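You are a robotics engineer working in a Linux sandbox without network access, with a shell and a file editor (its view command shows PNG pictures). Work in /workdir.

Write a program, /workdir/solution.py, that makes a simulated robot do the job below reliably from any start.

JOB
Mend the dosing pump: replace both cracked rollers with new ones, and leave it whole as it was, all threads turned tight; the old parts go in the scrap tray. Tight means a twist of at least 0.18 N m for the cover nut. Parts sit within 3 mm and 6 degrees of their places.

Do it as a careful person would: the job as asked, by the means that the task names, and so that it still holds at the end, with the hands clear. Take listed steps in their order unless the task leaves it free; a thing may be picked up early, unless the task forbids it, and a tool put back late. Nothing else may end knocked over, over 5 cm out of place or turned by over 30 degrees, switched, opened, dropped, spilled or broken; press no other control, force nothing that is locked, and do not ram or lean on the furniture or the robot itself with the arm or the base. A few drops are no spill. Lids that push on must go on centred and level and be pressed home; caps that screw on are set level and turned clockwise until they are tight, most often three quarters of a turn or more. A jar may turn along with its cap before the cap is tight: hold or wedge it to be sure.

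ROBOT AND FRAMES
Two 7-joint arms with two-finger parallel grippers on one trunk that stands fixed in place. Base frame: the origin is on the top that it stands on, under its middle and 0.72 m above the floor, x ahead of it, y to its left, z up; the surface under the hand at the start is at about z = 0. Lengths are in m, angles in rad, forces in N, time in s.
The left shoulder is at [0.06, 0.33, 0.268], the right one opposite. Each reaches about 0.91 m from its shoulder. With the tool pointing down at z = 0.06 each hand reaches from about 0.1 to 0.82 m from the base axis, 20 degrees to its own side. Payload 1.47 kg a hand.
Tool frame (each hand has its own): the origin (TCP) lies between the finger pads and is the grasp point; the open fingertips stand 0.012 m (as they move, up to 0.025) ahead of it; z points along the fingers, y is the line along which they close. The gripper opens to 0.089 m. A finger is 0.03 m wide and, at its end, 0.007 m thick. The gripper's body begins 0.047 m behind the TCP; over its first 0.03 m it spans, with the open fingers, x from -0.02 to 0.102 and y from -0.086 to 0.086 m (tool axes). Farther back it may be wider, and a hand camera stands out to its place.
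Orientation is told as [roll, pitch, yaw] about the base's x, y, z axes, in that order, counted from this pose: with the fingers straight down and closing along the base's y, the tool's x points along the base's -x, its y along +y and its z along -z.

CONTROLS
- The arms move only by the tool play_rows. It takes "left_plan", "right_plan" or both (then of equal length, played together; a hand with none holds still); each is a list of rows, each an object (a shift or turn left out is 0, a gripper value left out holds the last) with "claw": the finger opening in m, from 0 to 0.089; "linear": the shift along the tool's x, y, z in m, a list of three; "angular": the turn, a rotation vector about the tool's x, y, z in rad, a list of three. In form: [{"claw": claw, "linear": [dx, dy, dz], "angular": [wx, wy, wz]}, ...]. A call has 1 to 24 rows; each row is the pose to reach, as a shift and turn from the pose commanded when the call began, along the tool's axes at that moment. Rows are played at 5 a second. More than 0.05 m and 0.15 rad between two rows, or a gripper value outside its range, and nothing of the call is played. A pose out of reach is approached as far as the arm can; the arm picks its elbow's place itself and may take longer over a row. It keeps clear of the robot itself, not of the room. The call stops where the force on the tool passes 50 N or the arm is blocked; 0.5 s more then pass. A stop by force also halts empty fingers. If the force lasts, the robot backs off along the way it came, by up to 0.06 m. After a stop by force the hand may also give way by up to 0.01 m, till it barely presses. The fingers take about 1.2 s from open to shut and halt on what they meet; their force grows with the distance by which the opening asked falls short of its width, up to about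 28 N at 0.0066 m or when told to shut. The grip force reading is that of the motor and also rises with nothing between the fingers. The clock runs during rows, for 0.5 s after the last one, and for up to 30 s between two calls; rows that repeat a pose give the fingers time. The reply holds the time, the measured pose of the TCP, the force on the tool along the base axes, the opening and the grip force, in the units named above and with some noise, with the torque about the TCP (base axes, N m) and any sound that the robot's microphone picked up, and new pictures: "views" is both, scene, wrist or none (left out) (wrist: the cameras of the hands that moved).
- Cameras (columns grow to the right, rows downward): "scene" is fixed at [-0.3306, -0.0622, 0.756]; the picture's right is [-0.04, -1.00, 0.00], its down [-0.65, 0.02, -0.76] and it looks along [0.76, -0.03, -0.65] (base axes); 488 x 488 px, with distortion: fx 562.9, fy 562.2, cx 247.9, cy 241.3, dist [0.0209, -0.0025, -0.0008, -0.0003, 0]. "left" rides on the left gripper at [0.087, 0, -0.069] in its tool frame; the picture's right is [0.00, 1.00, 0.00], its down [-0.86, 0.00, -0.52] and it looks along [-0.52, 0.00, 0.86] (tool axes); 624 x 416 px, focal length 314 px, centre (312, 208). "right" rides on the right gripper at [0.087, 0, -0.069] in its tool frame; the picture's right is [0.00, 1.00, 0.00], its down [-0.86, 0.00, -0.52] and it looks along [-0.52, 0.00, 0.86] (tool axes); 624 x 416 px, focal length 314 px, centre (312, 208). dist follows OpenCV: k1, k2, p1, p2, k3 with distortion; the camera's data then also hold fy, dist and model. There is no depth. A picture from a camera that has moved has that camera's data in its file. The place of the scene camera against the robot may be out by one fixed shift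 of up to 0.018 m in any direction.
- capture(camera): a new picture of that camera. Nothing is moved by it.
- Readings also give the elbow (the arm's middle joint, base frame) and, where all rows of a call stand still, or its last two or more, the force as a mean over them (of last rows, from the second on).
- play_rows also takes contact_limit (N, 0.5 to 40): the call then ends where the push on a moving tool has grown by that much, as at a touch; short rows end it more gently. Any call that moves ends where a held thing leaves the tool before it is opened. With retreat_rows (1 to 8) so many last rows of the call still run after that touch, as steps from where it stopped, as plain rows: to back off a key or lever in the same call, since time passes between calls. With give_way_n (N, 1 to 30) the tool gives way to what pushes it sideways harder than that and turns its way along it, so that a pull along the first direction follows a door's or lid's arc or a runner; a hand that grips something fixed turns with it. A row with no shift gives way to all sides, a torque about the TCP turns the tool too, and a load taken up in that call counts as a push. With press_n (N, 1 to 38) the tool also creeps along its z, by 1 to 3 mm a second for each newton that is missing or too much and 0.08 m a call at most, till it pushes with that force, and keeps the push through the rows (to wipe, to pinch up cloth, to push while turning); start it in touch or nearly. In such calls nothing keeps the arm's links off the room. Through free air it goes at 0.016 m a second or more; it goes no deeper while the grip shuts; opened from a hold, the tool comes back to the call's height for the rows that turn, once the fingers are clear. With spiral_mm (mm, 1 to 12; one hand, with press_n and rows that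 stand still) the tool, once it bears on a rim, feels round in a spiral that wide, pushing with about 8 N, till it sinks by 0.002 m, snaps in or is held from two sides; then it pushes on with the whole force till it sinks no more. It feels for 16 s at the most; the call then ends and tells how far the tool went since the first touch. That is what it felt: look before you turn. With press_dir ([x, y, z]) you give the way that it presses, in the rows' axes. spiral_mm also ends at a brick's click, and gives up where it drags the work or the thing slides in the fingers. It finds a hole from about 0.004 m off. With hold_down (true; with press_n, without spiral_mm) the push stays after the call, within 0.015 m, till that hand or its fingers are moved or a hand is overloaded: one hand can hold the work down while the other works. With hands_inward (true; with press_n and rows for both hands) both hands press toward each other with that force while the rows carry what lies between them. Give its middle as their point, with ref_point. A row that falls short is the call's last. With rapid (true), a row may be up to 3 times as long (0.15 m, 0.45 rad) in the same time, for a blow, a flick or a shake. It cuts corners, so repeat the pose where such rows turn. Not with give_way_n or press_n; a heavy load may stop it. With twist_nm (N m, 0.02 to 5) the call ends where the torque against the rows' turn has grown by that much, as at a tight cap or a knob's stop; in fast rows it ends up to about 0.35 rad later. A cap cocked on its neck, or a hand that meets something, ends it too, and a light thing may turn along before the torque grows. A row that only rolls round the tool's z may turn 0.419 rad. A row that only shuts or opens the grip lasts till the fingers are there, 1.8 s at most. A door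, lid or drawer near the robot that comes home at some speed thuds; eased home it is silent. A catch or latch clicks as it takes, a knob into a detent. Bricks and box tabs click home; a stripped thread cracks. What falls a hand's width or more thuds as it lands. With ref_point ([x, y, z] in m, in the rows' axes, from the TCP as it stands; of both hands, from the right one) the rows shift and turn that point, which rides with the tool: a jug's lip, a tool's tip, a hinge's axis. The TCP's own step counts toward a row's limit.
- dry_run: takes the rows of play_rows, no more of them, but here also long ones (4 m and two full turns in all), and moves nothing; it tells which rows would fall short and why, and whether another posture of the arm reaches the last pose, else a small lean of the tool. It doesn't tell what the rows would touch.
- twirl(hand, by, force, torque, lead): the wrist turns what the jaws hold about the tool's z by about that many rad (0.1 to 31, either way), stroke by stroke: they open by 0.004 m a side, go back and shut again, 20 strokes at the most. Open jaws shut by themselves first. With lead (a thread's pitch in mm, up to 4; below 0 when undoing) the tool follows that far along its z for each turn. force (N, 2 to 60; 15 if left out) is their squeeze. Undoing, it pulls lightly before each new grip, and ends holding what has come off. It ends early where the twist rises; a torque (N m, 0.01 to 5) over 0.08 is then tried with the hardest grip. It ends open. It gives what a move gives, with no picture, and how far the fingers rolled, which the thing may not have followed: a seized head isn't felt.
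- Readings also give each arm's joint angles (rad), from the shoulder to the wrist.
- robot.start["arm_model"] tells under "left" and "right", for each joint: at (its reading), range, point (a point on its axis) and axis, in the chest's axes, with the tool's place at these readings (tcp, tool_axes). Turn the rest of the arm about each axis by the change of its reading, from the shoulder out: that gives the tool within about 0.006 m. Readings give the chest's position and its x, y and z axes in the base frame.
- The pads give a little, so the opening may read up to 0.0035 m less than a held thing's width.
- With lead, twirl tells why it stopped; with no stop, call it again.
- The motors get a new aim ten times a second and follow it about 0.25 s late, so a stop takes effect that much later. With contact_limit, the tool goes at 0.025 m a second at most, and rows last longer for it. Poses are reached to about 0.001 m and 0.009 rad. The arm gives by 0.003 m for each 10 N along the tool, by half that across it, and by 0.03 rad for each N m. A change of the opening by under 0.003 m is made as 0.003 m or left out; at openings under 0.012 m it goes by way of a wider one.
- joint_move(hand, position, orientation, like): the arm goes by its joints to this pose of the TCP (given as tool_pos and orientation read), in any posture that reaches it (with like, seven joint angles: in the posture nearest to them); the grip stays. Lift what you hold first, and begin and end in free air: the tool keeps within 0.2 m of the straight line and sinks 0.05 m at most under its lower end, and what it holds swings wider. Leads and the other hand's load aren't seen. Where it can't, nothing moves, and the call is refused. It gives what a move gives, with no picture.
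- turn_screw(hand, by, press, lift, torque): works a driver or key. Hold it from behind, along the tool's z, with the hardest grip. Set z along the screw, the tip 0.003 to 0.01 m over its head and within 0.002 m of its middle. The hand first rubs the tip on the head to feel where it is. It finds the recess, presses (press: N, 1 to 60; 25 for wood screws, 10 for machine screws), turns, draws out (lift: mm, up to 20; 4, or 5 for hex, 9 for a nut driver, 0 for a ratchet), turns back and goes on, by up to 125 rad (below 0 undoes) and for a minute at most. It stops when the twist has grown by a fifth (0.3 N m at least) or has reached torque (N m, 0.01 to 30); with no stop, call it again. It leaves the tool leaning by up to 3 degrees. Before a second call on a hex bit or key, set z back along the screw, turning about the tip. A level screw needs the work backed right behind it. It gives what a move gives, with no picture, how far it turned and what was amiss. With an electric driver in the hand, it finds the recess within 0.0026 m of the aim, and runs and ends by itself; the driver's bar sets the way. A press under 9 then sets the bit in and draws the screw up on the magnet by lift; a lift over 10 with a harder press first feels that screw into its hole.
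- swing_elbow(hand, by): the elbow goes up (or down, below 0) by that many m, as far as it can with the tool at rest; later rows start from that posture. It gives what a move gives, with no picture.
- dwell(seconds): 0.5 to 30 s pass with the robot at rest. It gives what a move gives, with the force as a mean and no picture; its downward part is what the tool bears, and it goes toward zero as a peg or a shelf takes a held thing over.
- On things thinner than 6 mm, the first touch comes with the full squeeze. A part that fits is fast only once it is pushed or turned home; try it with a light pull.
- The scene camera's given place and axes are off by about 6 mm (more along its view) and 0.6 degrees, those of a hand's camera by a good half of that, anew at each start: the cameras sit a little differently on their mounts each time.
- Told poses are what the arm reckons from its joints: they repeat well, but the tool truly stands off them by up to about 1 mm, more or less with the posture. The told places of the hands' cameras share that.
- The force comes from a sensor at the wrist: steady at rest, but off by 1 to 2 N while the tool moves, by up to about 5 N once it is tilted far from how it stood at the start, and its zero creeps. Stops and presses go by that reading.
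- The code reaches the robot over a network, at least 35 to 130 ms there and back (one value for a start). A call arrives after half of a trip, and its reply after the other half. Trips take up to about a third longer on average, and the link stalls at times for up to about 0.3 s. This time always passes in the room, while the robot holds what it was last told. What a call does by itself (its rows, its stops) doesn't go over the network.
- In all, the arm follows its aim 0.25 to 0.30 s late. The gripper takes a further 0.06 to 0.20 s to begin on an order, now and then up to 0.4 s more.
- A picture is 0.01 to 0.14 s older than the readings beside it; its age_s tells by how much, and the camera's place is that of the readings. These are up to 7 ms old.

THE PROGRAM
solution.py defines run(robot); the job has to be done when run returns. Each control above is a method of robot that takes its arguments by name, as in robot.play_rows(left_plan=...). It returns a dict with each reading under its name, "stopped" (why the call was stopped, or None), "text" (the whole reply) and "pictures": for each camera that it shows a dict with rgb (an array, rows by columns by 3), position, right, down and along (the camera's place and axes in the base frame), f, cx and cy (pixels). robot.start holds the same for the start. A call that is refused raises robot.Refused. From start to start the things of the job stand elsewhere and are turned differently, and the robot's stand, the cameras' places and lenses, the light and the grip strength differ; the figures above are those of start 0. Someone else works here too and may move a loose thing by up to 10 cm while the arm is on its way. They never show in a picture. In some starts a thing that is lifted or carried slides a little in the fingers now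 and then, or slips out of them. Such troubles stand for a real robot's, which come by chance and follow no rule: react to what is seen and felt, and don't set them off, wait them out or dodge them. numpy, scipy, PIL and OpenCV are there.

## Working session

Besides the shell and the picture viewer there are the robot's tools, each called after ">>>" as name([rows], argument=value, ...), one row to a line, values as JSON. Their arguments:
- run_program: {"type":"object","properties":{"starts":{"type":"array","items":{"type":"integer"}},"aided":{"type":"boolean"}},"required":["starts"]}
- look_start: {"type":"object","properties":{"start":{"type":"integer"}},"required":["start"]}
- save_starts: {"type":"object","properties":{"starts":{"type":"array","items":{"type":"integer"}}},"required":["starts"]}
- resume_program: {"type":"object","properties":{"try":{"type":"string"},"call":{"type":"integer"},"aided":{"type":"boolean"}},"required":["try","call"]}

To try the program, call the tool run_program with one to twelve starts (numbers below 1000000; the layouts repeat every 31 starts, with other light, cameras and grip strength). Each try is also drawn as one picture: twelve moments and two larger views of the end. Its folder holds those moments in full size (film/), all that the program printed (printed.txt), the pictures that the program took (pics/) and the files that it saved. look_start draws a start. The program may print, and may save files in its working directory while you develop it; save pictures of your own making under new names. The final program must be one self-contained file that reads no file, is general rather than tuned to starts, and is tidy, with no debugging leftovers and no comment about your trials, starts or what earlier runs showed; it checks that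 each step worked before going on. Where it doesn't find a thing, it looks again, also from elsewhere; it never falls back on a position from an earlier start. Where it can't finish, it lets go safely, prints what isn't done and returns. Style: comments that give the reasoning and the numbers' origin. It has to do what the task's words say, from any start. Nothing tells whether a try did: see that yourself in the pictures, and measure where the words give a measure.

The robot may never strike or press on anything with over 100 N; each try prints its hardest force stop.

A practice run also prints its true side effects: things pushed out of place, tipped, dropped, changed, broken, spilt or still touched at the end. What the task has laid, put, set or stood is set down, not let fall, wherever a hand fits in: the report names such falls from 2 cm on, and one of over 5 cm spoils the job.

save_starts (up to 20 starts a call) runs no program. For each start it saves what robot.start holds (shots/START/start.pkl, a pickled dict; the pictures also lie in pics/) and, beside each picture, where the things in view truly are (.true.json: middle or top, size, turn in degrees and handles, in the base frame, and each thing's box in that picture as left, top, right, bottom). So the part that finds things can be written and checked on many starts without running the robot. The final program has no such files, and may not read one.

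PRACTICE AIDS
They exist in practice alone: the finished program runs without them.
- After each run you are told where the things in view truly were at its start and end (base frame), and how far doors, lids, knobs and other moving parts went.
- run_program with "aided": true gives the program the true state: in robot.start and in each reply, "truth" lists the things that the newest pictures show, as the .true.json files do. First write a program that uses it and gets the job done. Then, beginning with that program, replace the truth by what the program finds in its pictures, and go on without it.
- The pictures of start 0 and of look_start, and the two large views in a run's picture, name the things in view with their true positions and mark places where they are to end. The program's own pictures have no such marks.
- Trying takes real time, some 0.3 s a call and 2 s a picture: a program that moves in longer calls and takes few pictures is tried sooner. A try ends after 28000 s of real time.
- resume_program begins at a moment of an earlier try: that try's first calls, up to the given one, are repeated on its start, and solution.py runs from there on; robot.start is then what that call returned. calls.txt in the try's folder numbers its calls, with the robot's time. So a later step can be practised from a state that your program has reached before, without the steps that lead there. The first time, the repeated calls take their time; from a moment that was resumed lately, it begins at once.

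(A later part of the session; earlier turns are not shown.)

```bash
cd /workdir; sed -n 1,400p dev/flow.py
```

```text
# ---------------------------------------------------------------- the hand among the things

HOVER = 0.045  # from this far short of a grip the camera sees the part clear of the fingers
LEAD = 0.001  # the pitch of the studs' thread
THREAD = 0.006  # how far a nut screws down from where it first sits on its stud
HUB = np.array([0.27, 0.0, 0.3])  # in front of the trunk either hand has room to turn


def heading(axes):
    return np.arctan2(axes[1, 0], axes[0, 0])


class Part:
    """A thing of the job. `seat` is its place in the pump.

    `where` is "pump", "bench" (standing on it), "astray" (known to lie anyhow else), "lost", "hand" or "tray".
    """

    def __init__(self, name, kind, top, yaw, where, seat=None, rise=0.0):
        self.name, self.kind, self.top, self.yaw, self.where = name, kind, np.array(top, float), yaw, where
        self.seat, self.seat_yaw = seat, yaw
        self.rise = rise  # how far it must rise from its seat to be 8 mm clear of its pin, shaft or stud
        # Of the last grip: the opening, its top's place and its axes in the tool frame, the hand's lean (pitch, roll)
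        # that has it most nearly upright, its heading less the hand's at that lean, whether the grip suits the pump,
        # and whether the part lay overturned before.
        self.width, self.offset, self.held_axes = kind.width, np.zeros(3), UPRIGHT
        self.lean, self.turn, self.true_grip, self.overturned = (0.0, 0.0), 0.0, False, False
        self.floor = None  # the height that it stands on, known while it is where the hand put it
        self.spot = None  # the room kept for it on the bench
        self.lie, self.in_vain = None, []  # how a search last found it, and where the fingers then did not
        self.missed = False  # whether a look from over the grip has failed to show it since it was last moved

    def stand(self, top, yaw):
        if not self.kind.round:  # its ends look alike; it has turned the lesser way
            self.yaw += wrap(2 * (yaw - self.yaw)) / 2
        self.top, self.where = top, "bench"

    @property
    def place(self):
        return self.lie.middle if self.where == "astray" else self.top

    def lose(self):
        """Neither camera nor fingers have found it where it was thought to be."""
        if self.where == "astray":
            self.in_vain.append(self.lie.middle)
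        self.where, self.missed = "lost", True

    def note_grip(self, pose, width):
        kind, axes = self.kind, turned(self.yaw)
        if self.where == "astray":  # of two like ends the top is the one that the hand can better turn upward
            lies = (self.lie, self.lie.upside_down())[:len(kind.ways_up)]
            lie = min(lies, key=lambda lie: best_lean(pose.axes.T @ lie.axes[:, 2])[1])
            self.top, axes = lie.points(np.zeros(3), kind), lie.axes
        self.width, self.offset, self.held_axes = width, pose.axes.T @ (self.top - pose.place), pose.axes.T @ axes
        self.offset[1] = self.held_axes[1, 2] * kind.height / 2  # the jaws centre it
        self.lean = (0.0, 0.0) if kind is OLD_ROLLER else best_lean(self.held_axes[:, 2])[0]  # scrap need not stand
        self.turn = heading(Pose(None, 0.0, *self.lean).axes @ self.held_axes)
        self.true_grip = self.where != "astray" and np.hypot(*self.lean) < 0.1
        self.where, self.in_vain, self.overturned = "hand", [], axes[2, 2] < np.cos(0.5)

    def held_points(self):
        return self.offset + self.kind.skin @ self.held_axes.T

    def solids(self):
        kind = self.kind
        if self.where in ("hand", "lost"):
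            return []
        if self.where == "astray":
            points = self.lie.points(kind.skin, kind)
            centre, size, angle = cv2.minAreaRect((points[:, :2] * 1000).astype(np.float32))
            return [Solid(at(np.array(centre) / 1000, points[:, 2].max()), np.radians(angle), np.array(size) / 2000)]
        if kind is TRAY:  # four walls, 3 mm thick
            axes, (a, b) = turned(self.yaw), kind.half
            return [Solid(self.top + axes @ [x, y, 0], self.yaw, half) for s in (-1, 1)
                    for x, y, half in ((s * (a - 0.002), 0, (0.002, b)), (0, s * (b - 0.002), (a, 0.002)))]
        solids = [Solid(self.top, self.yaw, kind.half, kind.radius if kind.round else 0)]
        return solids + ([Solid(self.top - [0, 0, kind.height], self.yaw, kind.base)] if kind.base else [])


# The leans (pitch, roll) at which neither camera nor palm touches the bench before the fingers do.
LEANS = [(pitch / 20, roll / 20) for pitch in range(-13, 21) for roll in range(-10, 11)]
UP_AT_LEAN = np.array([Pose(None, 0.0, *lean).axes[2] for lean in LEANS])


def best_lean(up):
    """The lean that has this direction of the tool frame most nearly upward, and the angle that is left."""
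    best = np.argmax(UP_AT_LEAN @ up)
    return LEANS[best], np.arccos(min(UP_AT_LEAN[best] @ up, 1))


def grip_pose(kind, top, yaw, pitch=0.0, shift=0.0):
    """The pose that grips a standing part `shift` off the fingers' middle; None if under 5 mm of it is held.

    The fingertips go to their usual depth, or less deep if a leaning finger's corner would touch the bench.
    """
    depth = min(TIP - kind.hold, kind.tall - 0.015 * abs(np.sin(pitch)) - 0.0015)
    if depth - shift * np.tan(pitch) < 0.005:
        return None
    return Pose(top + at(shift * unit(yaw), -depth), yaw, pitch).backed(TIP)


def any_grips(kind, lie):
    """Grips on a part that lies anyhow, as (width, [(pose, cost), ...]). The cheapest let a lean of the hand stand it up."""
    floor = lie.floor(kind)
    turns = [(spin, 0) for spin in range(0, 360, 15 if kind.round else 90)]
    # The cover's plate lets the fingers come from straight above only, and 13 mm down its handle.
    turns, tips = (turns, [0]) if kind.base else (turns + [(0, 90), (0, -90)], range(0, 360, 10))
    depths, grips = (0.008, 0.005, 0.002, -0.002)[bool(kind.base):], {}
    for (spin, sideways), tip in product(turns, tips):
        tool = Rot.from_euler("yxz", [tip, sideways, spin], degrees=True).as_matrix() @ UPRIGHT  # in the part's frame
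        lean = Pose.of(None, lie.axes @ tool)
        width = round(np.ptp(kind.shape @ tool[:, 1]), 3)
        if not (-0.65 <= lean.pitch <= 1.0 and abs(lean.roll) <= 0.5 and width < 0.065):
            continue
        release, left = min((best_lean(way * tool[2]) for way in kind.ways_up), key=lambda found: found[1])
        up, hand = Pose(None, 0.0, *release).axes[2], hand_points(width + 0.018)
        body = (kind.skin + [0, 0, kind.height / 2]) @ tool
        for shift, depth in product((0, -0.007, 0.007), depths):
            middle = np.array([shift, 0, TIP - depth])  # the part's, in the tool frame
            pose, bite = lean.moved_to(lie.middle - lean.axes @ middle), depth + abs(tool[2, 2]) * kind.height / 2
            if bite > 0.004 and (pose.place[2] + hand @ lean.axes[2]).min() > floor + 0.0012:
                # Let go up to 0.25 rad off the upright, or a few mm high, it still comes to stand.
                fall = max(((middle + body) @ up).min() - (hand @ up).min(), 0)
                cost = 0.06 * max(left - 0.25, 0) + 0.5 * fall + 0.3 * (abs(shift) + abs(width - kind.width))
                grips.setdefault(width, []).append((pose, cost - 2 * min(bite, 0.01)))
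    return sorted(grips.items(), key=lambda item: min(cost for _, cost in item[1]))


class Hand:
    """The working hand with its camera, and what it knows of the things round it."""

    def __init__(self, robot):
        self.robot, self.arm, self.other = robot, Arm(robot, "left"), Arm(robot, "right")
        self.pump = self.map = self.held = self.came_from = None
        self.parts, self.felt = [], []  # the latter: solids for what the hand has met unforeseen
        self.feet = [Foot(self.arm.shoulder), Foot(self.other.shoulder)]
        self.trunk = self.feet + [Solid((0, 0, 0.6), 0, (0.05, 0.05), 0.05)]  # the latter is the mast between them

    def look(self):
        arm, pose = self.arm, self.arm.pose
        picture = self.robot.capture(camera=arm.side)["pictures"][arm.side]
        if arm.gains is None:
            arm.gains = white_balance(picture)
        return View(picture, arm.gains, arm.mount, [pose.place + body @ pose.axes.T for body in finger_bodies(arm.width)])

    def solids(self, skip=None):
        pump = self.pump
        pieces = Pump.PIECES if pump else []
        fixed = [Solid(pump.point(side, v, top), pump.yaw, half) for u, v, *half, top in pieces for side in {u, -u}]
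        fixed += [foot.flange for foot in self.feet]
        return fixed + self.felt + [solid for part in self.parts if part is not skip for solid in part.solids()]

    def outside(self, opening):
        """Points on the hand and on its load, in the tool frame."""
        return np.vstack([hand_points(opening)] + ([self.held.held_points()] if self.held else []))

    def room(self, poses, outside, skip=None):
        """For each pose: how far, up to 4 cm, these points of the tool stay from known things, unknown things and the trunk."""
        points = np.array([pose.place + outside @ pose.axes.T for pose in poses])
        lowest = points[..., 2].min(0)
        return [np.min([thing.distance(points[:, lowest < thing.height + 0.04]).min(1, initial=0.04) for thing in things]
                       + [np.full(len(poses), 0.04)], axis=0)
                for things in (self.solids(skip), [self.map] if self.map else [], self.trunk)]

    def ease(self, poses):
        """For each pose: whether the arm may get there (a dry run has the last word), and how easily."""
        arm = self.arm
        wrists = np.abs([arm.wrist_for(pose) for pose in poses])
        stretch = np.array([np.linalg.norm(arm.within_reach(pose).place - pose.place) for pose in poses])
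        # The robot keeps the flange 0.2 m from the arm's own shoulder axis and 0.12 m from the other's.
        flanges = np.array([pose.backed(0.12).place[:2] for pose in poses])
        own, foreign = (np.linalg.norm(flanges - shoulder, axis=1) for shoulder in (arm.shoulder, self.other.shoulder))
        # Wrist and camera stand out 0.11 m from the fingers' line.
        wall = self.pump.from_wall(np.array([[pose.place, pose.backed(0.25).place] for pose in poses])).min(1)
        leans = np.array([np.hypot(pose.pitch, pose.roll) for pose in poses])
        return ((wall > 0.11) & (stretch < 0.012) & (own > 0.16) & (foreign > 0.1),
                0.4 * np.minimum(own, 0.23) + 0.4 * np.minimum(foreign, 0.14) - stretch - 0.02 * leans
                - 0.0005 * wrists - 0.03 * np.maximum(wrists - 2.4, 0))

    def map_slack(self, part):
        """The map errs on the safe side by 2 cm, and by more where a part is seen to lie in what it takes for a thing."""
        return 0.02 - (min(self.map.distance(at(part.place, 0)), 0) if part and part is not self.held else 0)

    def ranked(self, choices, opening, part=None, least=0.0015):
        """Of (pose, cost) pairs at a part the poses that touch nothing: first the roomy, upright and easy to reach."""
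        choices = [(pose, cost) for pose, cost in choices if pose]
        if not choices:
            return []
        poses, costs = zip(*choices)
        (known, unknown, trunk), (possible, score) = self.room(poses, self.outside(opening), part), self.ease(poses)
        score += (np.minimum(known, 0.015) + 0.5 * np.minimum(unknown, 0.035) + 0.3 * np.minimum(trunk, 0.02)
                  + np.minimum(trunk, 0.003))
        possible &= (known > least) & (unknown > -self.map_slack(part)) & (trunk > -0.008)
        return [poses[k] for k in np.argsort(np.array(costs) - score) if possible[k]]

    def margins(self, part, poses, width, opening):
        """For grips on a part that lies anyhow: the least of the room round the hand, the play and the pads' overlap."""
        kind, lie, hand = part.kind, part.lie, hand_points(opening)
        spine = lie.middle + np.linspace(-1, 1, 13)[:, None] * (lie.axes @ kind.spine)
        local = np.array([(spine - pose.place) @ pose.axes for pose in poses])
        overlap = np.minimum(TIP - local[..., 2], 0.015 - np.abs(local[..., 0])).max(1)
        play = (opening - width) / 2 - np.abs(local[..., 1].mean(1))
        over_floor = np.array([pose.place[2] + (hand @ pose.axes[2]).min() for pose in poses]) - lie.floor(kind)
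        known, unknown, trunk = self.room(poses, hand, part)
        least = np.min([overlap, play, known, unknown + self.map_slack(part), over_floor + 0.001, trunk], axis=0)
        return np.where(self.ease(poses)[0], least, -1)

    def tight_grips(self, part, poses, width, opening):
        """Grips with 1 mm of margin or more, the roomiest first, made from these by small changes that gain room."""
        lie, dice = part.lie, np.random.default_rng(0)

        def changed(pose, size):
            spin, tip, *shift = size * dice.normal(0, [0.2 * part.kind.round, 0.2, 0.005, 0.003, 0.005])
            turn = (Rot.from_rotvec(spin * lie.axes[:, 2]) * Rot.from_rotvec(tip * pose.axes[:, 1])).as_matrix()
            return Pose.of(lie.middle + turn @ (pose.place - lie.middle + pose.axes @ shift), turn @ pose.axes)

        poses = [changed(poses[k], 0.5) for k in dice.integers(len(poses), size=800)]
        margins = self.margins(part, poses, width, opening)
        for size, kept in zip(np.geomspace(0.8, 0.1, 18), np.geomspace(100, 15, 18).astype(int)):
            broods = [[poses[k]] + [changed(poses[k], size) for _ in range(300 // kept)] for k in np.argsort(-margins)[:kept]]
            margins = self.margins(part, sum(broods, []), width, opening).reshape(kept, -1)
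            poses, margins = [brood[k] for brood, k in zip(broods, margins.argmax(1))], margins.max(1)
        return [poses[k] for k in np.argsort(-margins) if margins[k] > 0.001]

    def level_leg(self, start, end, least, outside):
        """The stops of a level way between two poses, at the lowest height from `least` up that leaves 2 cm of room."""
        arm = self.arm
        for height in least + np.arange(0, 0.4, 0.015):
            first, last = (arm.within_reach(pose.at_height(height)) for pose in (start, end))
            poses = arm.path([first, last], 0.015, 0.15)[len(arm.path([first], 0.015, 0.15)) - 1:]
            if np.min(self.room(poses, outside)[:2]) > 0.02:
                return [first, first, last, last]  # the arm lags and would cut a corner, so each is given twice
        return None

    def routes(self, goal):
        """Ways to a pose as lists of stops: up, across and down."""
        arm, here = self.arm, self.arm.aimed
        outside = self.outside(arm.width)[::3]
        wrists = (np.clip(arm.wrist, -WRIST_END, WRIST_END), arm.wrist_for(goal))
        # A way round leads farther from the trunk, where the hand has room to turn; out of a corner it leads back as it came.
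        middle = (here.place + goal.place) / 2
        detours = [[], [arm.with_wrist(middle + [0.07, 0, 0], np.mean(wrists))], [here.moved_to(HUB), goal.moved_to(HUB)]]
        detours += [[self.came_from]] if self.came_from else []
        detours += [[arm.with_wrist(place, wrist) for wrist in wrists] for place in (HUB, middle + [0.14, 0, 0])]
        for detour in detours:
            if self.pump and any(self.pump.from_wall(pose.place) < 0.15 for pose in detour):
                continue
            ends, least = [here] + detour + [goal], [here.place[2]] + [0.06] * len(detour) + [goal.place[2]]
            legs = [self.level_leg(ends[k], ends[k + 1], max(least[k:k + 2]), outside) for k in range(len(ends) - 1)]
            if all(legs):
                yield sum(legs, []) + [goal]

    def ways(self, poses, back):
        """(pose, stops) for the ways to `back` short of these poses that pass a dry run."""
        sample = poses[:15] + poses[15::1 + len(poses) // 40]  # the best are much alike
        # A pose that the first way does not end at is most likely out of reach; only the best get a second chance.
        for chosen, patient, trials in ((sample, False, 80), (poses[:3], True, 18)):
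            for pose in chosen:
                for stops in self.routes(pose.backed(back)) if trials > 0 else []:
                    trials -= 1
                    all_the_way, gets_there = self.arm.trial(stops + [pose])
                    if all_the_way:
                        yield pose, stops
                    if all_the_way or not (gets_there or patient):
                        break

    def find_way(self, poses, back):
        for pose, stops in self.ways(poses, back):
            with suppress(NoWay):  # if the dry run has passed by a hair, the next pose gets its ways from here
                if self.go(stops):
                    raise Failure("the %s arm was stopped on its way" % self.arm.side)
                if np.linalg.norm(stops[-4].place - stops[-3].place) > 0.05:
                    self.came_from = stops[-4]
                return pose
        raise NoWay("the %s arm has no way there" % self.arm.side)

    def approach(self, poses, back, opening=None):
        """Goes to `back` short of the first of these poses that the arm can get to, and returns that pose."""
        arm = self.arm
        if not poses:
            raise NoWay("there is no room for the %s hand" % arm.side)
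        if opening and abs(opening - arm.width) > 0.002:  # a dry run reckons with the opening as it is
            arm.grip(opening)
        arm.mend_posture()
        try:
            return self.find_way(poses, back)
        except NoWay:
            if abs(arm.joints[2]) < 0.4 and self.can_rise():
                raise
        self.go_to_hub()
        return self.find_way(poses, back)

    def can_rise(self):
        here = self.arm.aimed
        return self.arm.trial([self.arm.within_reach(here.at_height(max(here.place[2], HUB[2])))])[0]

    def go_to_hub(self):
        """Takes the hand into the open, where the elbow has room to rise. From under a shoulder it backs out as it came."""
        arm = self.arm
        if not self.can_rise():
            with suppress(NoWay):
                self.back_off(0.1, contact_limit=15)
        self.find_way([arm.with_wrist(HUB, wrist) for wrist in (0, 1.5, -1.5)], 0)
        arm.mend_posture(0)

    def withdraw(self):
        """Takes the hand up, clear of the work."""
        arm = self.arm
        self.approach([arm.within_reach(arm.aimed.at_height(max(arm.aim[2], HUB[2]))), arm.with_wrist(HUB, 0)], 0)

    def go(self, stops, **options):
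        stopped = self.arm.follow(stops, **options)
        self.check_load()
        return stopped

    def check_load(self):
        """The jaws are told to shut, so they close in when the part is gone."""
        part = self.held
        if part and self.arm.width < part.width - 0.005:
            self.held, part.where, part.missed = None, "lost", False
            part.top, part.yaw = at(self.arm.aim, part.kind.tall), self.arm.pose.yaw + part.turn
            raise Failure("the %s slipped out of the fingers" % part.name)

    def lower(self, pose, force, slack=0.004):
        """Goes to the pose until something is touched; returns how far short of it the hand is."""
        for limit in (force, force + 2):  # the reading swings by 2 N in motion, so an early stop is tried once more
            stopped = self.go([pose], step=0.005, contact_limit=limit)
            short = (pose.place - self.arm.pose.place) @ pose.axes[:, 2]
            if not stopped or short < slack:
                break
        return short

    def back_off(self, distance, **options):
        return self.go([self.arm.aimed.backed(distance)], **options)

    def lower_round(self, part, pose, force=4):
        """Takes the open fingers down on both sides of a part."""
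        if self.lower(pose, force) > 0.004:
            self.back_off(HOVER, step=0.015)
            if part.where != "pump":
                part.lose()
            raise Failure("something is in the way of the fingers at the " + part.name)

    def close_on(self, part, width=None):
        width = width or part.kind.width
        closed = self.arm.grip(0)
        if abs(closed - width) > 0.0035:  # the pads give by that much
            self.arm.grip(max(closed, width) + 0.012)
            self.back_off(HOVER, step=0.015)
            part.lose()
            raise Failure("the fingers closed to %.1f mm, which is not the %s" % (closed * 1000, part.name))
        part.note_grip(self.arm.pose, width)
        self.held = part

    def let_go(self, where):
        part, pose = self.held, self.arm.pose
        self.held, part.where, part.missed = None, where, False
        part.top, part.yaw = pose.place + pose.axes @ part.offset, pose.yaw + part.turn
        self.arm.grip(part.width + 0.013)
        self.back_off(HOVER, step=0.015)

    def park(self, arm):
        """Takes a hand far from the line of the mat, but not toward the wall."""
        pump = self.pump
        lane = np.array([pump.point(u, 0, 0)[:2] for u in np.arange(-0.4, 0.11, 0.05)])
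        places = [arm.shoulder + reach * unit(angle) for reach in (0.26, 0.32, 0.38) for angle in np.radians(range(-45, 46, 10))]
        places.sort(key=lambda p: 9 * max(0.13 - pump.from_wall(p), 0) - np.linalg.norm(lane - p, axis=1).min())
        # The right shoulder bulges toward the work unless it is flipped; that swing needs room behind.
        flip = arm.side == "right" and pump.local(arm.shoulder)[1] < 0.1
        for place in places[:4]:
            try:
                arm.mend_posture()
                arm.follow([arm.within_reach(Pose(at(arm.aim, 0.43), arm.aimed.yaw)),
                            arm.with_wrist(at(place, 0.43), np.clip(arm.wrist, -2.2, 2.2))], step=0.045)
                if flip:
                    arm.repose(at(place, 0.43), flipped=True)
                if not flip or abs(arm.joints[2]) > 2:
                    return
            except (Failure, self.robot.Refused):
                continue
        print("The %s arm could not be put quite out of the way." % arm.side)

    def change_hands(self):
        with suppress(NoWay):
            self.go_to_hub()
        self.park(self.arm)
        self.arm, self.other, self.came_from = self.other, self.arm, None
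        self.arm.mend_posture()


# ---------------------------------------------------------------- getting to know the bench

class Surveyor(Hand):
    """Finds the things of the job, and finds them again."""

    def __init__(self, robot):
        super().__init__(robot)
        self.tray = None
```

```bash
cd /workdir; sed -n 400,770p dev/flow.py
```

```text
        self.tray = None
        self.views = []
        self.main_arm = self.arm

    def look_down_on(self, place, height=0.36):
        """A picture from nearly straight over a place, or from as near to that as trunk and reach let the hand come."""
        arm, pump = self.arm, self.pump
        if pump and pump.from_wall(place) < 0.2:  # the leaning wrist needs that much
            place = pump.point(pump.local(place)[0], Pump.WALL - 0.2, 0)
        away = np.array([max(place[0], 0.23), place[1]]) - arm.shoulder
        place = at(arm.shoulder + away * max(0.28 / np.linalg.norm(away), 1), height)
        poses = [arm.within_reach(Pose(place, yaw, 0.45)) for yaw in (0, 0.5, -0.5, 1.0, np.pi)]
        self.approach([pose for pose in poses if abs(arm.wrist_for(pose)) < 3.0], 0, None if self.held else 0.04)
        return self.look()

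    def look_closely(self, part, place):
        """Up to three close pictures of a place, from sides at least 0.5 rad apart and with nothing in front of it."""
        # The place comes to lie a little over the picture's middle, clear of the fingers.
        camera, sight = np.array([0.087, 0, -0.069]), np.array([-0.42, 0, 0.907])
        views, sides = [], []
        for _ in range(3):
            choices = []
            for yaw, pitch, extra in product(np.radians(range(0, 360, 20)), (0, 0.45, 0.9), (0, 0.07)):
                pose, distance = Pose(place, yaw, pitch), 0.17 + part.kind.radius + extra
                side = -pose.axes @ sight
                if all(side @ other < np.cos(0.5) for other in sides):
                    hidden = self.clearance(place + np.arange(0.02, 0.2, 0.01)[:, None] * side, part).min() < 0.005
                    pose = pose.moved_to(place - pose.axes @ camera + distance * side)
                    choices.append((pose, 0.1 * extra + 0.02 * hidden + 0.001 * abs(self.arm.wrist_for(pose) - self.arm.wrist)))
            try:
                sides.append(-self.approach(self.ranked(choices, 0.04, least=0.012), 0, 0.04).axes @ sight)
            except NoWay:
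                break
            views.append(self.look())
        return views

    def looks(self, places, height=0.36):
        """Pictures from over those of the places that the hand can get to, one by one."""
        for place in places:
            try:
                yield self.look_down_on(place, height)
            except NoWay:
                continue

    def find_pump(self, lookouts):
        self.go([Pose(at(self.arm.aim, max(self.arm.aim[2], 0.38)), self.arm.aimed.yaw)])
        self.views = []
        for view in self.looks(lookouts, 0.38):
            self.views.append(view)
            pump = spot_pump(view)
            facing = pump.facing(self.views) if pump else 0
            if abs(facing) > 0.3:
                self.pump = Pump(pump.place, pump.yaw + np.pi * (facing < 0))
                return
        raise Failure("the pump is not to be seen")

    def measure_pump(self):
        """Looks at the pump closely from opposite sides, which gives its place and the camera's true mount."""
        views, aside = [], at(unit(self.other.bearing(self.pump.place)), 0)
        for turns in ((1, 0.5, 1.5), (-1, -0.5, -1.5), (0, 2), (2, 0)):
            poses = [Pose(self.pump.point(0, 0, 0.19) + shift * aside, self.pump.yaw + turn * np.pi / 2)
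                     for shift in (0, 0.04) for turn in turns]
            try:
                self.approach([pose for pose in poses if abs(self.arm.wrist_for(pose)) < WRIST_END], 0, 0.045)
            except NoWay:
                continue
            views.append(self.look())
            if len(views) >= 2:
                pump, mount, share = fit_pump(views, self.pump, np.zeros(6), 1.0, (20, 10, 5, 3, 3))
                if share > 0.55:
                    self.pump, self.arm.mount = Pump(pump.place, pump.yaw + np.pi * (pump.facing(views) < 0)), mount
                    return
        raise Failure("the pump's place could not be measured")

    def list_parts(self):
        """The closed pump's parts, at the heights of this model."""
        pump = self.pump

        def part(name, kind, u, v, top, rise, turn=0.0):
            self.parts.append(Part(name, kind, pump.point(u, v, top), pump.yaw + turn, "pump", pump.point(u, v, top), rise))
            return self.parts[-1]

        self.nuts = [part("nut", NUT, side * Pump.STUD, 0, 0.127, 0.020) for side in (-1, 1)]
        self.cover = part("cover", COVER, 0, 0, 0.125, 0.082, np.pi / 2)
        self.cap = part("rotor cap", CAP, 0, Pump.ROTOR, 0.101, 0.020)
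        self.bar = part("rotor bar", BAR, 0, Pump.ROTOR, 0.087, 0.027)
        self.old_rollers = [part("cracked roller", OLD_ROLLER, side * Pump.PIN, Pump.ROTOR, 0.077, 0.041) for side in (-1, 1)]

    def loose(self, views, kind, skip=None):
        """Sightings on the bench, best first, that are neither a known thing, nor print, nor twice the same."""
        taken = [solid for solid in self.solids(skip) if solid.top[2] > 0.04] + self.trunk
        taken += [solid for part in self.parts if part is not skip and part.kind is kind for solid in part.solids()]
        found = []
        for seen in sorted((seen for view in views for seen in sightings(view, kind, skip and skip.floor)),
                           key=lambda seen: -seen.share):
            if (all(solid.beside(seen.top) > 0.002 for solid in taken)
                    and all(np.linalg.norm(seen.top - other.top) > max(0.015, kind.radius) for other in found)
                    and (self.map is None or self.map.look_up(self.map.in_clutter, seen.top) < 0.025)):
                found.append(seen)
        return found

    def survey(self):
        """Finds the tray and the new rollers, and maps the free bench."""
        for view in self.views:
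            view.set_mount(self.arm.mount)
        lookouts = [(0.02, -0.02), (-0.3, -0.02), (-0.12, -0.12), (0.05, 0.15), (-0.45, 0.05), (0.08, -0.17), (-0.15, 0.1),
                    (-0.35, -0.15)]
        pump_parts = self.parts
        for count, view in enumerate(self.looks([self.pump.point(u, v, 0) for u, v in lookouts])):
            self.views.append(view)
            if count == 0:
                continue
            self.map, self.parts = None, pump_parts
            trays = self.loose(self.views, TRAY)[:1]
            known = self.solids() + self.trunk + [Solid(seen.top, seen.yaw, TRAY.half) for seen in trays]
            self.map = BenchMap(self.views, known, self.pump)
            rollers = self.loose(self.views, NEW_ROLLER)[:2]
            if trays and len(rollers) == 2:
                self.tray = Part("scrap tray", TRAY, trays[0].top, trays[0].yaw, "bench")
                self.new_rollers = [Part("new roller", NEW_ROLLER, seen.top, self.pump.yaw, "bench", old.seat, old.rise)
                                    for seen, old in zip(rollers, self.old_rollers)]
                self.parts = pump_parts + [self.tray] + self.new_rollers
                spots = self.free_spots(self.cover)
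                if spots:  # the largest part has the first choice
                    self.cover.spot = Solid(at(spots[0][0], COVER.tall), spots[0][1], COVER.base)
                    return
        raise Failure("there is no room on the bench for the cover" if self.tray else
                      "the scrap tray and two new rollers were not all found")

    def free_spots(self, part):
        """(place, heading, cost) on the bare bench with room for a part and the fingers; roomy and near to the pump first."""
        kind, bench = part.kind, self.map
        kept = [other.spot for other in self.parts if other is not part and other.spot and other.where == "pump"]
        things = self.solids(part) + kept + [Solid(self.tray.top, self.tray.yaw, TRAY.half)]
        gaps = np.min([solid.beside(bench.cells) for solid in things] + [-bench.in_unknown], axis=0)
        trunk = np.min([solid.beside(bench.cells) for solid in self.trunk], axis=0)
        # An arm folds to 0.2 m and, lifting, stretches to 0.69 m; the bench ends 0.37 m before the pump.
        strain = np.max([np.abs(np.linalg.norm(bench.cells[..., :2] - arm.shoulder, axis=2) - 0.445)
                         for arm in (self.arm, self.main_arm)], axis=0)
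        handy = (strain < 0.215) & (trunk > 0.09) & (np.abs(self.pump.local(bench.cells)[..., 1]) < 0.26)
        cramped = np.maximum(0.13 - trunk, 0) + np.maximum(0.15 - bench.cells[..., 0], 0) + np.maximum(strain - 0.16, 0)
        way = np.linalg.norm(bench.cells[..., :2] - self.pump.place, axis=2) + 3 * cramped
        yaws, costs = np.radians([0] if kind.round else range(0, 180, 15)), []
        for yaw in yaws:
            foot = Solid(np.zeros(3), yaw, kind.base or kind.half, kind.radius if kind.round else 0)
            gap, room, even_room, from_trunk = (bench.least_under(image, foot)
                                                for image in (gaps, bench.room, bench.even_room, trunk))
            # On the mat's edge a small part would lean; the cover does so by 1.4 degrees only.
            cost = way + (0.2 if kind is COVER else 0.8) * (even_room < 0.007) + 10 * np.maximum(0.045 - gap, 0)
            costs.append(np.where(handy & (gap > 0.012) & (room > 0) & (from_trunk > 0.02), cost, np.inf))
        costs, spots = np.dstack(costs), []
        for _ in range(20):
            cell = np.unravel_index(np.argmin(costs), costs.shape)[:2]
            spots += [(bench.cells[cell], yaws[k], costs[cell][k]) for k in np.argsort(costs[cell]) if costs[cell][k] < np.inf]
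            costs[np.linalg.norm(bench.cells - bench.cells[cell], axis=2) < 0.035] = np.inf
        return spots

    def recognise(self, part, view):
        """Takes the part's place from the picture, if that shows it standing within the 10 cm that it may be moved, or so."""
        near = [seen for seen in self.loose([view], part.kind, part) if np.linalg.norm(seen.top - part.top) < 0.13]
        if not near:  # its patch may run into a neighbour's, or a lean spoil some of its outline
            near = [seen for seen in [settle(view, part.kind, part.top, part.yaw)] if seen.share > 0.6]
        if near:
            seen = min(near, key=lambda seen: np.linalg.norm(seen.top - part.top))
            if np.linalg.norm(seen.top - part.top) > 0.008:
                part.floor = None
            part.stand(seen.top, seen.yaw)
        return bool(near)

    def clearance(self, points, part):
        """How far points are from the bench and from the known things other than this part."""
        return np.min([solid.distance(points) for solid in self.solids(part) + self.trunk] + [points[..., 2] - MAT / 2], axis=0)

    def resting(self, part, ray, axes):
        """How a part that is turned this way comes to rest when it is let down along a ray (points, downward)."""
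        kind, lie = part.kind, Lie(np.zeros(3), axes)
        sunk = -lie.points(kind.skin, kind)[:, 2].min()
        return Lie(ray[np.argmax(np.append(self.clearance(ray - [0, 0, sunk], part)[:-1], 0) <= 0)], axes)

    @staticmethod
    def doubt(part, place):
        """What speaks against a find, in merit: few things get farther than 15 cm, and the fingers may have been there."""
        return (2 * max(np.linalg.norm(place[:2] - part.top[:2]) - 0.15, 0)
                + 0.3 * sum(np.linalg.norm(place - other) < 0.02 for other in part.in_vain))

    def suspects(self, part, view):
        """Where a picture from above shows something like the part, as (merit, place, ray to it), the likeliest first."""
        kind, examination, found = part.kind, Examination([view], part.kind), []
        twins = [other.place for other in self.parts if other is not part and other.kind is kind and other.solids()]
        standing = [view.project(seen.top) for seen in self.loose([view], kind, part)]
        for pixel in standing + list(peaks(patches(view, kind, view.place[2] - 0.04), 0.2)[:60]):
            ray = view.on_plane(pixel, np.arange(0.17, 0.004, -0.001)[:, None])  # nothing rests higher than a perched cover
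            place = self.resting(part, ray, np.eye(3)).middle
            if (place[2] < ray[0, 2] and np.linalg.norm(place - view.place) < 0.6
                    and (self.pump.owns(place) or np.linalg.norm(place[:2] - part.top[:2]) < 0.06)
                    and self.map.look_up(self.map.in_clutter, place) < 0.03
                    and all(np.linalg.norm(place[:2] - top[:2]) > 1.2 * kind.radius for top in twins)):
                starts = [self.resting(part, ray, axes) for axes in attitudes(kind)]
                found.append((examination.best(starts, 4 if kind.round else 8).merit - self.doubt(part, place), place, ray))
        return sorted(found, key=lambda suspect: -suspect[0])

    def examine(self, part, views, ray):
        """How the part lies, by close pictures, if it is somewhere on this ray."""
        kind, examination, free = part.kind, Examination(views, part.kind), self.clearance(ray, part)
        likely = sum(view.at_points(patches(view, kind, 0.17 + kind.radius), ray) for view in views)
        middle = ray[np.argmax(likely - 20 * np.maximum(free - kind.tall, 0) - 9 * (free < 0))]  # not in the air, not in a thing
        starts = [self.resting(part, ray, axes) for axes in attitudes(kind)]
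        starts += [examination.nestled(Lie(middle, axes)) for axes in attitudes(kind)]
        if np.linalg.norm(ray - part.seat, axis=1).min() < 0.03:
            starts.append(Lie(part.seat - [0, 0, kind.height / 2], turned(part.seat_yaw)))
        return examination.top_up(examination.best(starts, 8 if kind.round else 12))

    def lookouts(self, place):
        """Pictures from over a place, first with the camera over it and then the hand, and from all along the bench."""
        yield from self.looks([place + [0.09, 0, 0], place], 0.3)
        along = ((-0.15, 0), (0.08, 0), (-0.35, 0), (-0.15, -0.17), (-0.15, 0.15), (0.08, 0.18), (0.08, -0.17))
        yield from self.looks([self.pump.point(u, v, 0) for u, v in along])

    def search(self, part):
        """Finds a part wherever and however it lies.

        A part in clear sight has a merit of 1.35 or more, one half hidden about 1.1, and look-alikes mostly less than 1.
        So a doubtful find counts only when a few more pictures have shown nothing better.
        """
        part.where, part.floor, tried, far_views, best = "lost", None, [], [], Lie(None, None)
        for count, view in enumerate(self.lookouts(part.top)):
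            far_views.append(view)
            fresh = ((place, ray) for merit, place, ray in self.suspects(part, view)
                     if merit > max(best.merit - 0.3, 0.7) and all(np.linalg.norm(place - other) > 0.02 for other in tried))
            for place, ray in islice(fresh, 3):
                views = self.look_closely(part, place)
                tried += [place] * bool(views)
                if len(views) < 2:
                    views += [far for far in far_views if far.in_sight(place)][-3:] or [view]
                lie = self.examine(part, views, ray)
                merit = lie.merit - self.doubt(part, lie.middle) - 0.6 * (len(views) < 2)  # one picture flatters
                best = max(best, lie._replace(merit=merit), key=lambda lie: lie.merit)
                if best.merit > 1.3:
                    break
            if best.merit > max(1.3 - 0.1 * count, 1.0):
                break
        if best.merit < 0.85:
            raise Failure("the %s is not to be seen" % part.name)
        self.note_lie(part, best)

    @staticmethod
    def note_lie(part, lie):
        """Tells from its lie whether a part is in its seat, stands on the bench or is astray."""
        kind, lowest = part.kind, lie.points(part.kind.skin, part.kind)[:, 2].min()
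        # Its height is what the pictures tell least well, but it cannot hover over the bench or be sunk in it.
        if lowest < 0.008:
            lie = lie._replace(middle=lie.middle + [0, 0, np.clip(lowest, 0, MAT + 0.002) - lowest])
        if kind.round:  # the grips count from a level x axis
            lie = lie._replace(axes=Rot.from_euler("xz", [lie.tilt, heading(lie.axes[:, 2:]) + np.pi / 2]).as_matrix())
        elif lie.axes[:2, 0] @ unit(part.yaw) < 0:
            lie = lie._replace(axes=lie.axes * [-1, -1, 1])
        part.lie, part.where, top = lie, "astray", lie.points(np.zeros(3), kind)
        off = top - part.seat - [0, 0, np.clip(top[2] - part.seat[2], 0, THREAD) * (kind is NUT)]
        askew = 0 if kind.round else abs(np.sin(heading(lie.axes) - part.seat_yaw))
        if lie.tilt < 0.15 and np.linalg.norm(off) < 0.0035 and askew < 0.15:
            part.top, part.yaw, part.where = top - off, part.seat_yaw, "pump"
        elif lie.tilt < 0.12 and lowest < MAT + 0.002 and not part.missed:
            part.stand(at(top, kind.tall + MAT / 2), heading(lie.axes))

    def find_tray(self):
        """Looks for the tray anew; what is in it has gone along."""
        tray = self.tray
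        top, yaw = tray.top, tray.yaw
        if not any(self.recognise(tray, view) for view in self.lookouts(top)):
            raise Failure("the scrap tray is not to be seen")
        for part in self.parts:
            if part.where == "tray":
                part.top = tray.top + turned(tray.yaw - yaw) @ (part.top - top)

    def shows(self, part, top, yaw):
        """Whether a new picture shows the part within 4 mm of that place."""
        seen = settle(self.look(), part.kind, top, yaw)
        return seen.share > 0.4 and np.linalg.norm(seen.top - top) < 0.004


# ---------------------------------------------------------------- the job

class Mechanic(Surveyor):
    """The steps of the job."""

    # -------- taking and laying down

    def seat_poses(self, part, lift=0.0):
        """Grips at a part's seat. The fingers close across the rotor, where the pump has room for them."""
        if part.kind is NUT:
            poses = [self.arm.with_wrist(part.seat, wrist) for wrist in (0, 0.8, -0.8, 1.6, -1.6, 2.3, -2.3)]
        elif part is self.held and not part.kind.round:
            poses = [Pose(part.seat, part.seat_yaw - part.turn + turn) for turn in ((0, np.pi) if part.kind is BAR else (0,))]
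        else:
            poses = sorted((Pose(part.seat, part.seat_yaw + turn) for turn in (0, np.pi)),
                           key=lambda pose: abs(self.arm.wrist_for(pose)))
        offset = part.offset if part is self.held else [0, 0, part.kind.hold]
        return [pose.moved_to(part.seat + [0, 0, lift] - pose.axes @ offset) for pose in poses]

    def take_out(self, part):
        """Takes a part that is not screwed on straight up out of the pump."""
        pose = self.approach(self.seat_poses(part), HOVER, part.kind.width + 0.013)
        self.lower_round(part, pose)
        self.close_on(part)
        if self.back_off(part.rise, step=0.005, contact_limit=25):  # the cap pops at under 10 N
            self.go([pose], step=0.005, contact_limit=5)
            self.let_go("pump")
            raise Failure("the %s does not come off" % part.name)

    def hover_over(self, part):
        """Goes to HOVER short of the best grip on a part that stands on the bench, and returns that grip's pose.

        A round part in a corner is gripped with a lean and little play; any other as it was in the pump.
        """
        kind = part.kind
        if kind.round:
            leans = [(0.0, 0.0)] + [(pitch, shift) for pitch in (-0.35, -0.55, 0.5, 0.9) for shift in (0.0, -0.007, 0.007)]
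            choices = [(grip_pose(kind, part.top, yaw, pitch, shift), 0.3 * abs(shift))
                       for yaw in np.radians(range(0, 360, 10)) for pitch, shift in leans]
        else:
            choices = [(grip_pose(kind, part.top, part.yaw + turn), -0.01 * np.cos(turn + part.turn)) for turn in (0, np.pi)]
        return self.open_over(part, choices, kind.width)

    def open_over(self, part, choices, width):
        """Goes to HOVER short of the best of these grips with 9 mm of play for each finger, or else with 4 mm."""
        try:
            return self.approach(self.ranked(choices, width + 0.018, part), HOVER, width + 0.018)
        except NoWay:
            return self.approach(self.ranked(choices, width + 0.008, part), HOVER, width + 0.008)

    def pick_up(self, part):
        """Takes a part from the bench. It may be moved at any time, so it is looked at from above and between the fingers."""
        for _ in range(6):
            pose = self.hover_over(part)
            top, yaw, view = part.top, part.yaw, self.look()
            if not self.recognise(part, view):
                break
            if np.linalg.norm(part.top - top) < 0.008 and abs(part.yaw - yaw) < 0.2:
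                pose = pose._replace(place=pose.place + part.top - top, yaw=pose.yaw + part.yaw - yaw)
                self.go([pose.backed(0.03)], step=0.01)
                self.lower_round(part, pose)
                if self.shows(part, part.top, part.yaw):
                    self.close_on(part)
                    # With its foot on the mat's edge a small part leans by up to 20 degrees, and stays so in the fingers.
                    if part.floor is None and part.kind is not COVER and 0.12 < mat_share(view, part.kind, part.top) < 0.6:
                        part.true_grip = False
                    self.back_off(0.02, step=0.007)
                    return
                self.back_off(HOVER, step=0.015)
        part.lose()

    def lift_out(self, part, pose, width):
        """Grips a part from HOVER short of this pose, and lifts it clear of any pin or stud that it may have caught on.

        It goes straight up or, in a corner, at the slant that leaves the most room.
        """
        self.lower_round(part, pose, 8)  # they may brush past what the part lies against
        self.close_on(part, width)
        slants = [np.zeros(2)] + [slope * unit(np.radians(angle)) for slope in (0.25, 0.5, 0.8) for angle in range(0, 360, 20)]
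        ways = [[pose.moved_to(pose.place + rise * at(slant, 1)) for rise in np.linspace(0.008, max(part.rise, HOVER), 5)]
                for slant in slants]
        room = [np.minimum(np.min(self.room(way, self.outside(width))[::2], axis=0), 0.008) for way in ways]
        order = np.argsort(0.004 * np.linalg.norm(slants, axis=1) - np.min(room, axis=1) - np.mean(room, axis=1))
        way = next((ways[k] for k in order[:12] if self.arm.trial(ways[k])[0]), [pose.backed(HOVER)])
        with suppress(NoWay):  # it is in the hand, however far that has got
            if self.go(way[-1:], step=0.005, contact_limit=15):
                self.lower(pose, 5)
                self.let_go("lost")
                raise Failure("the %s is stuck" % part.name)

    def gather(self, part):
```

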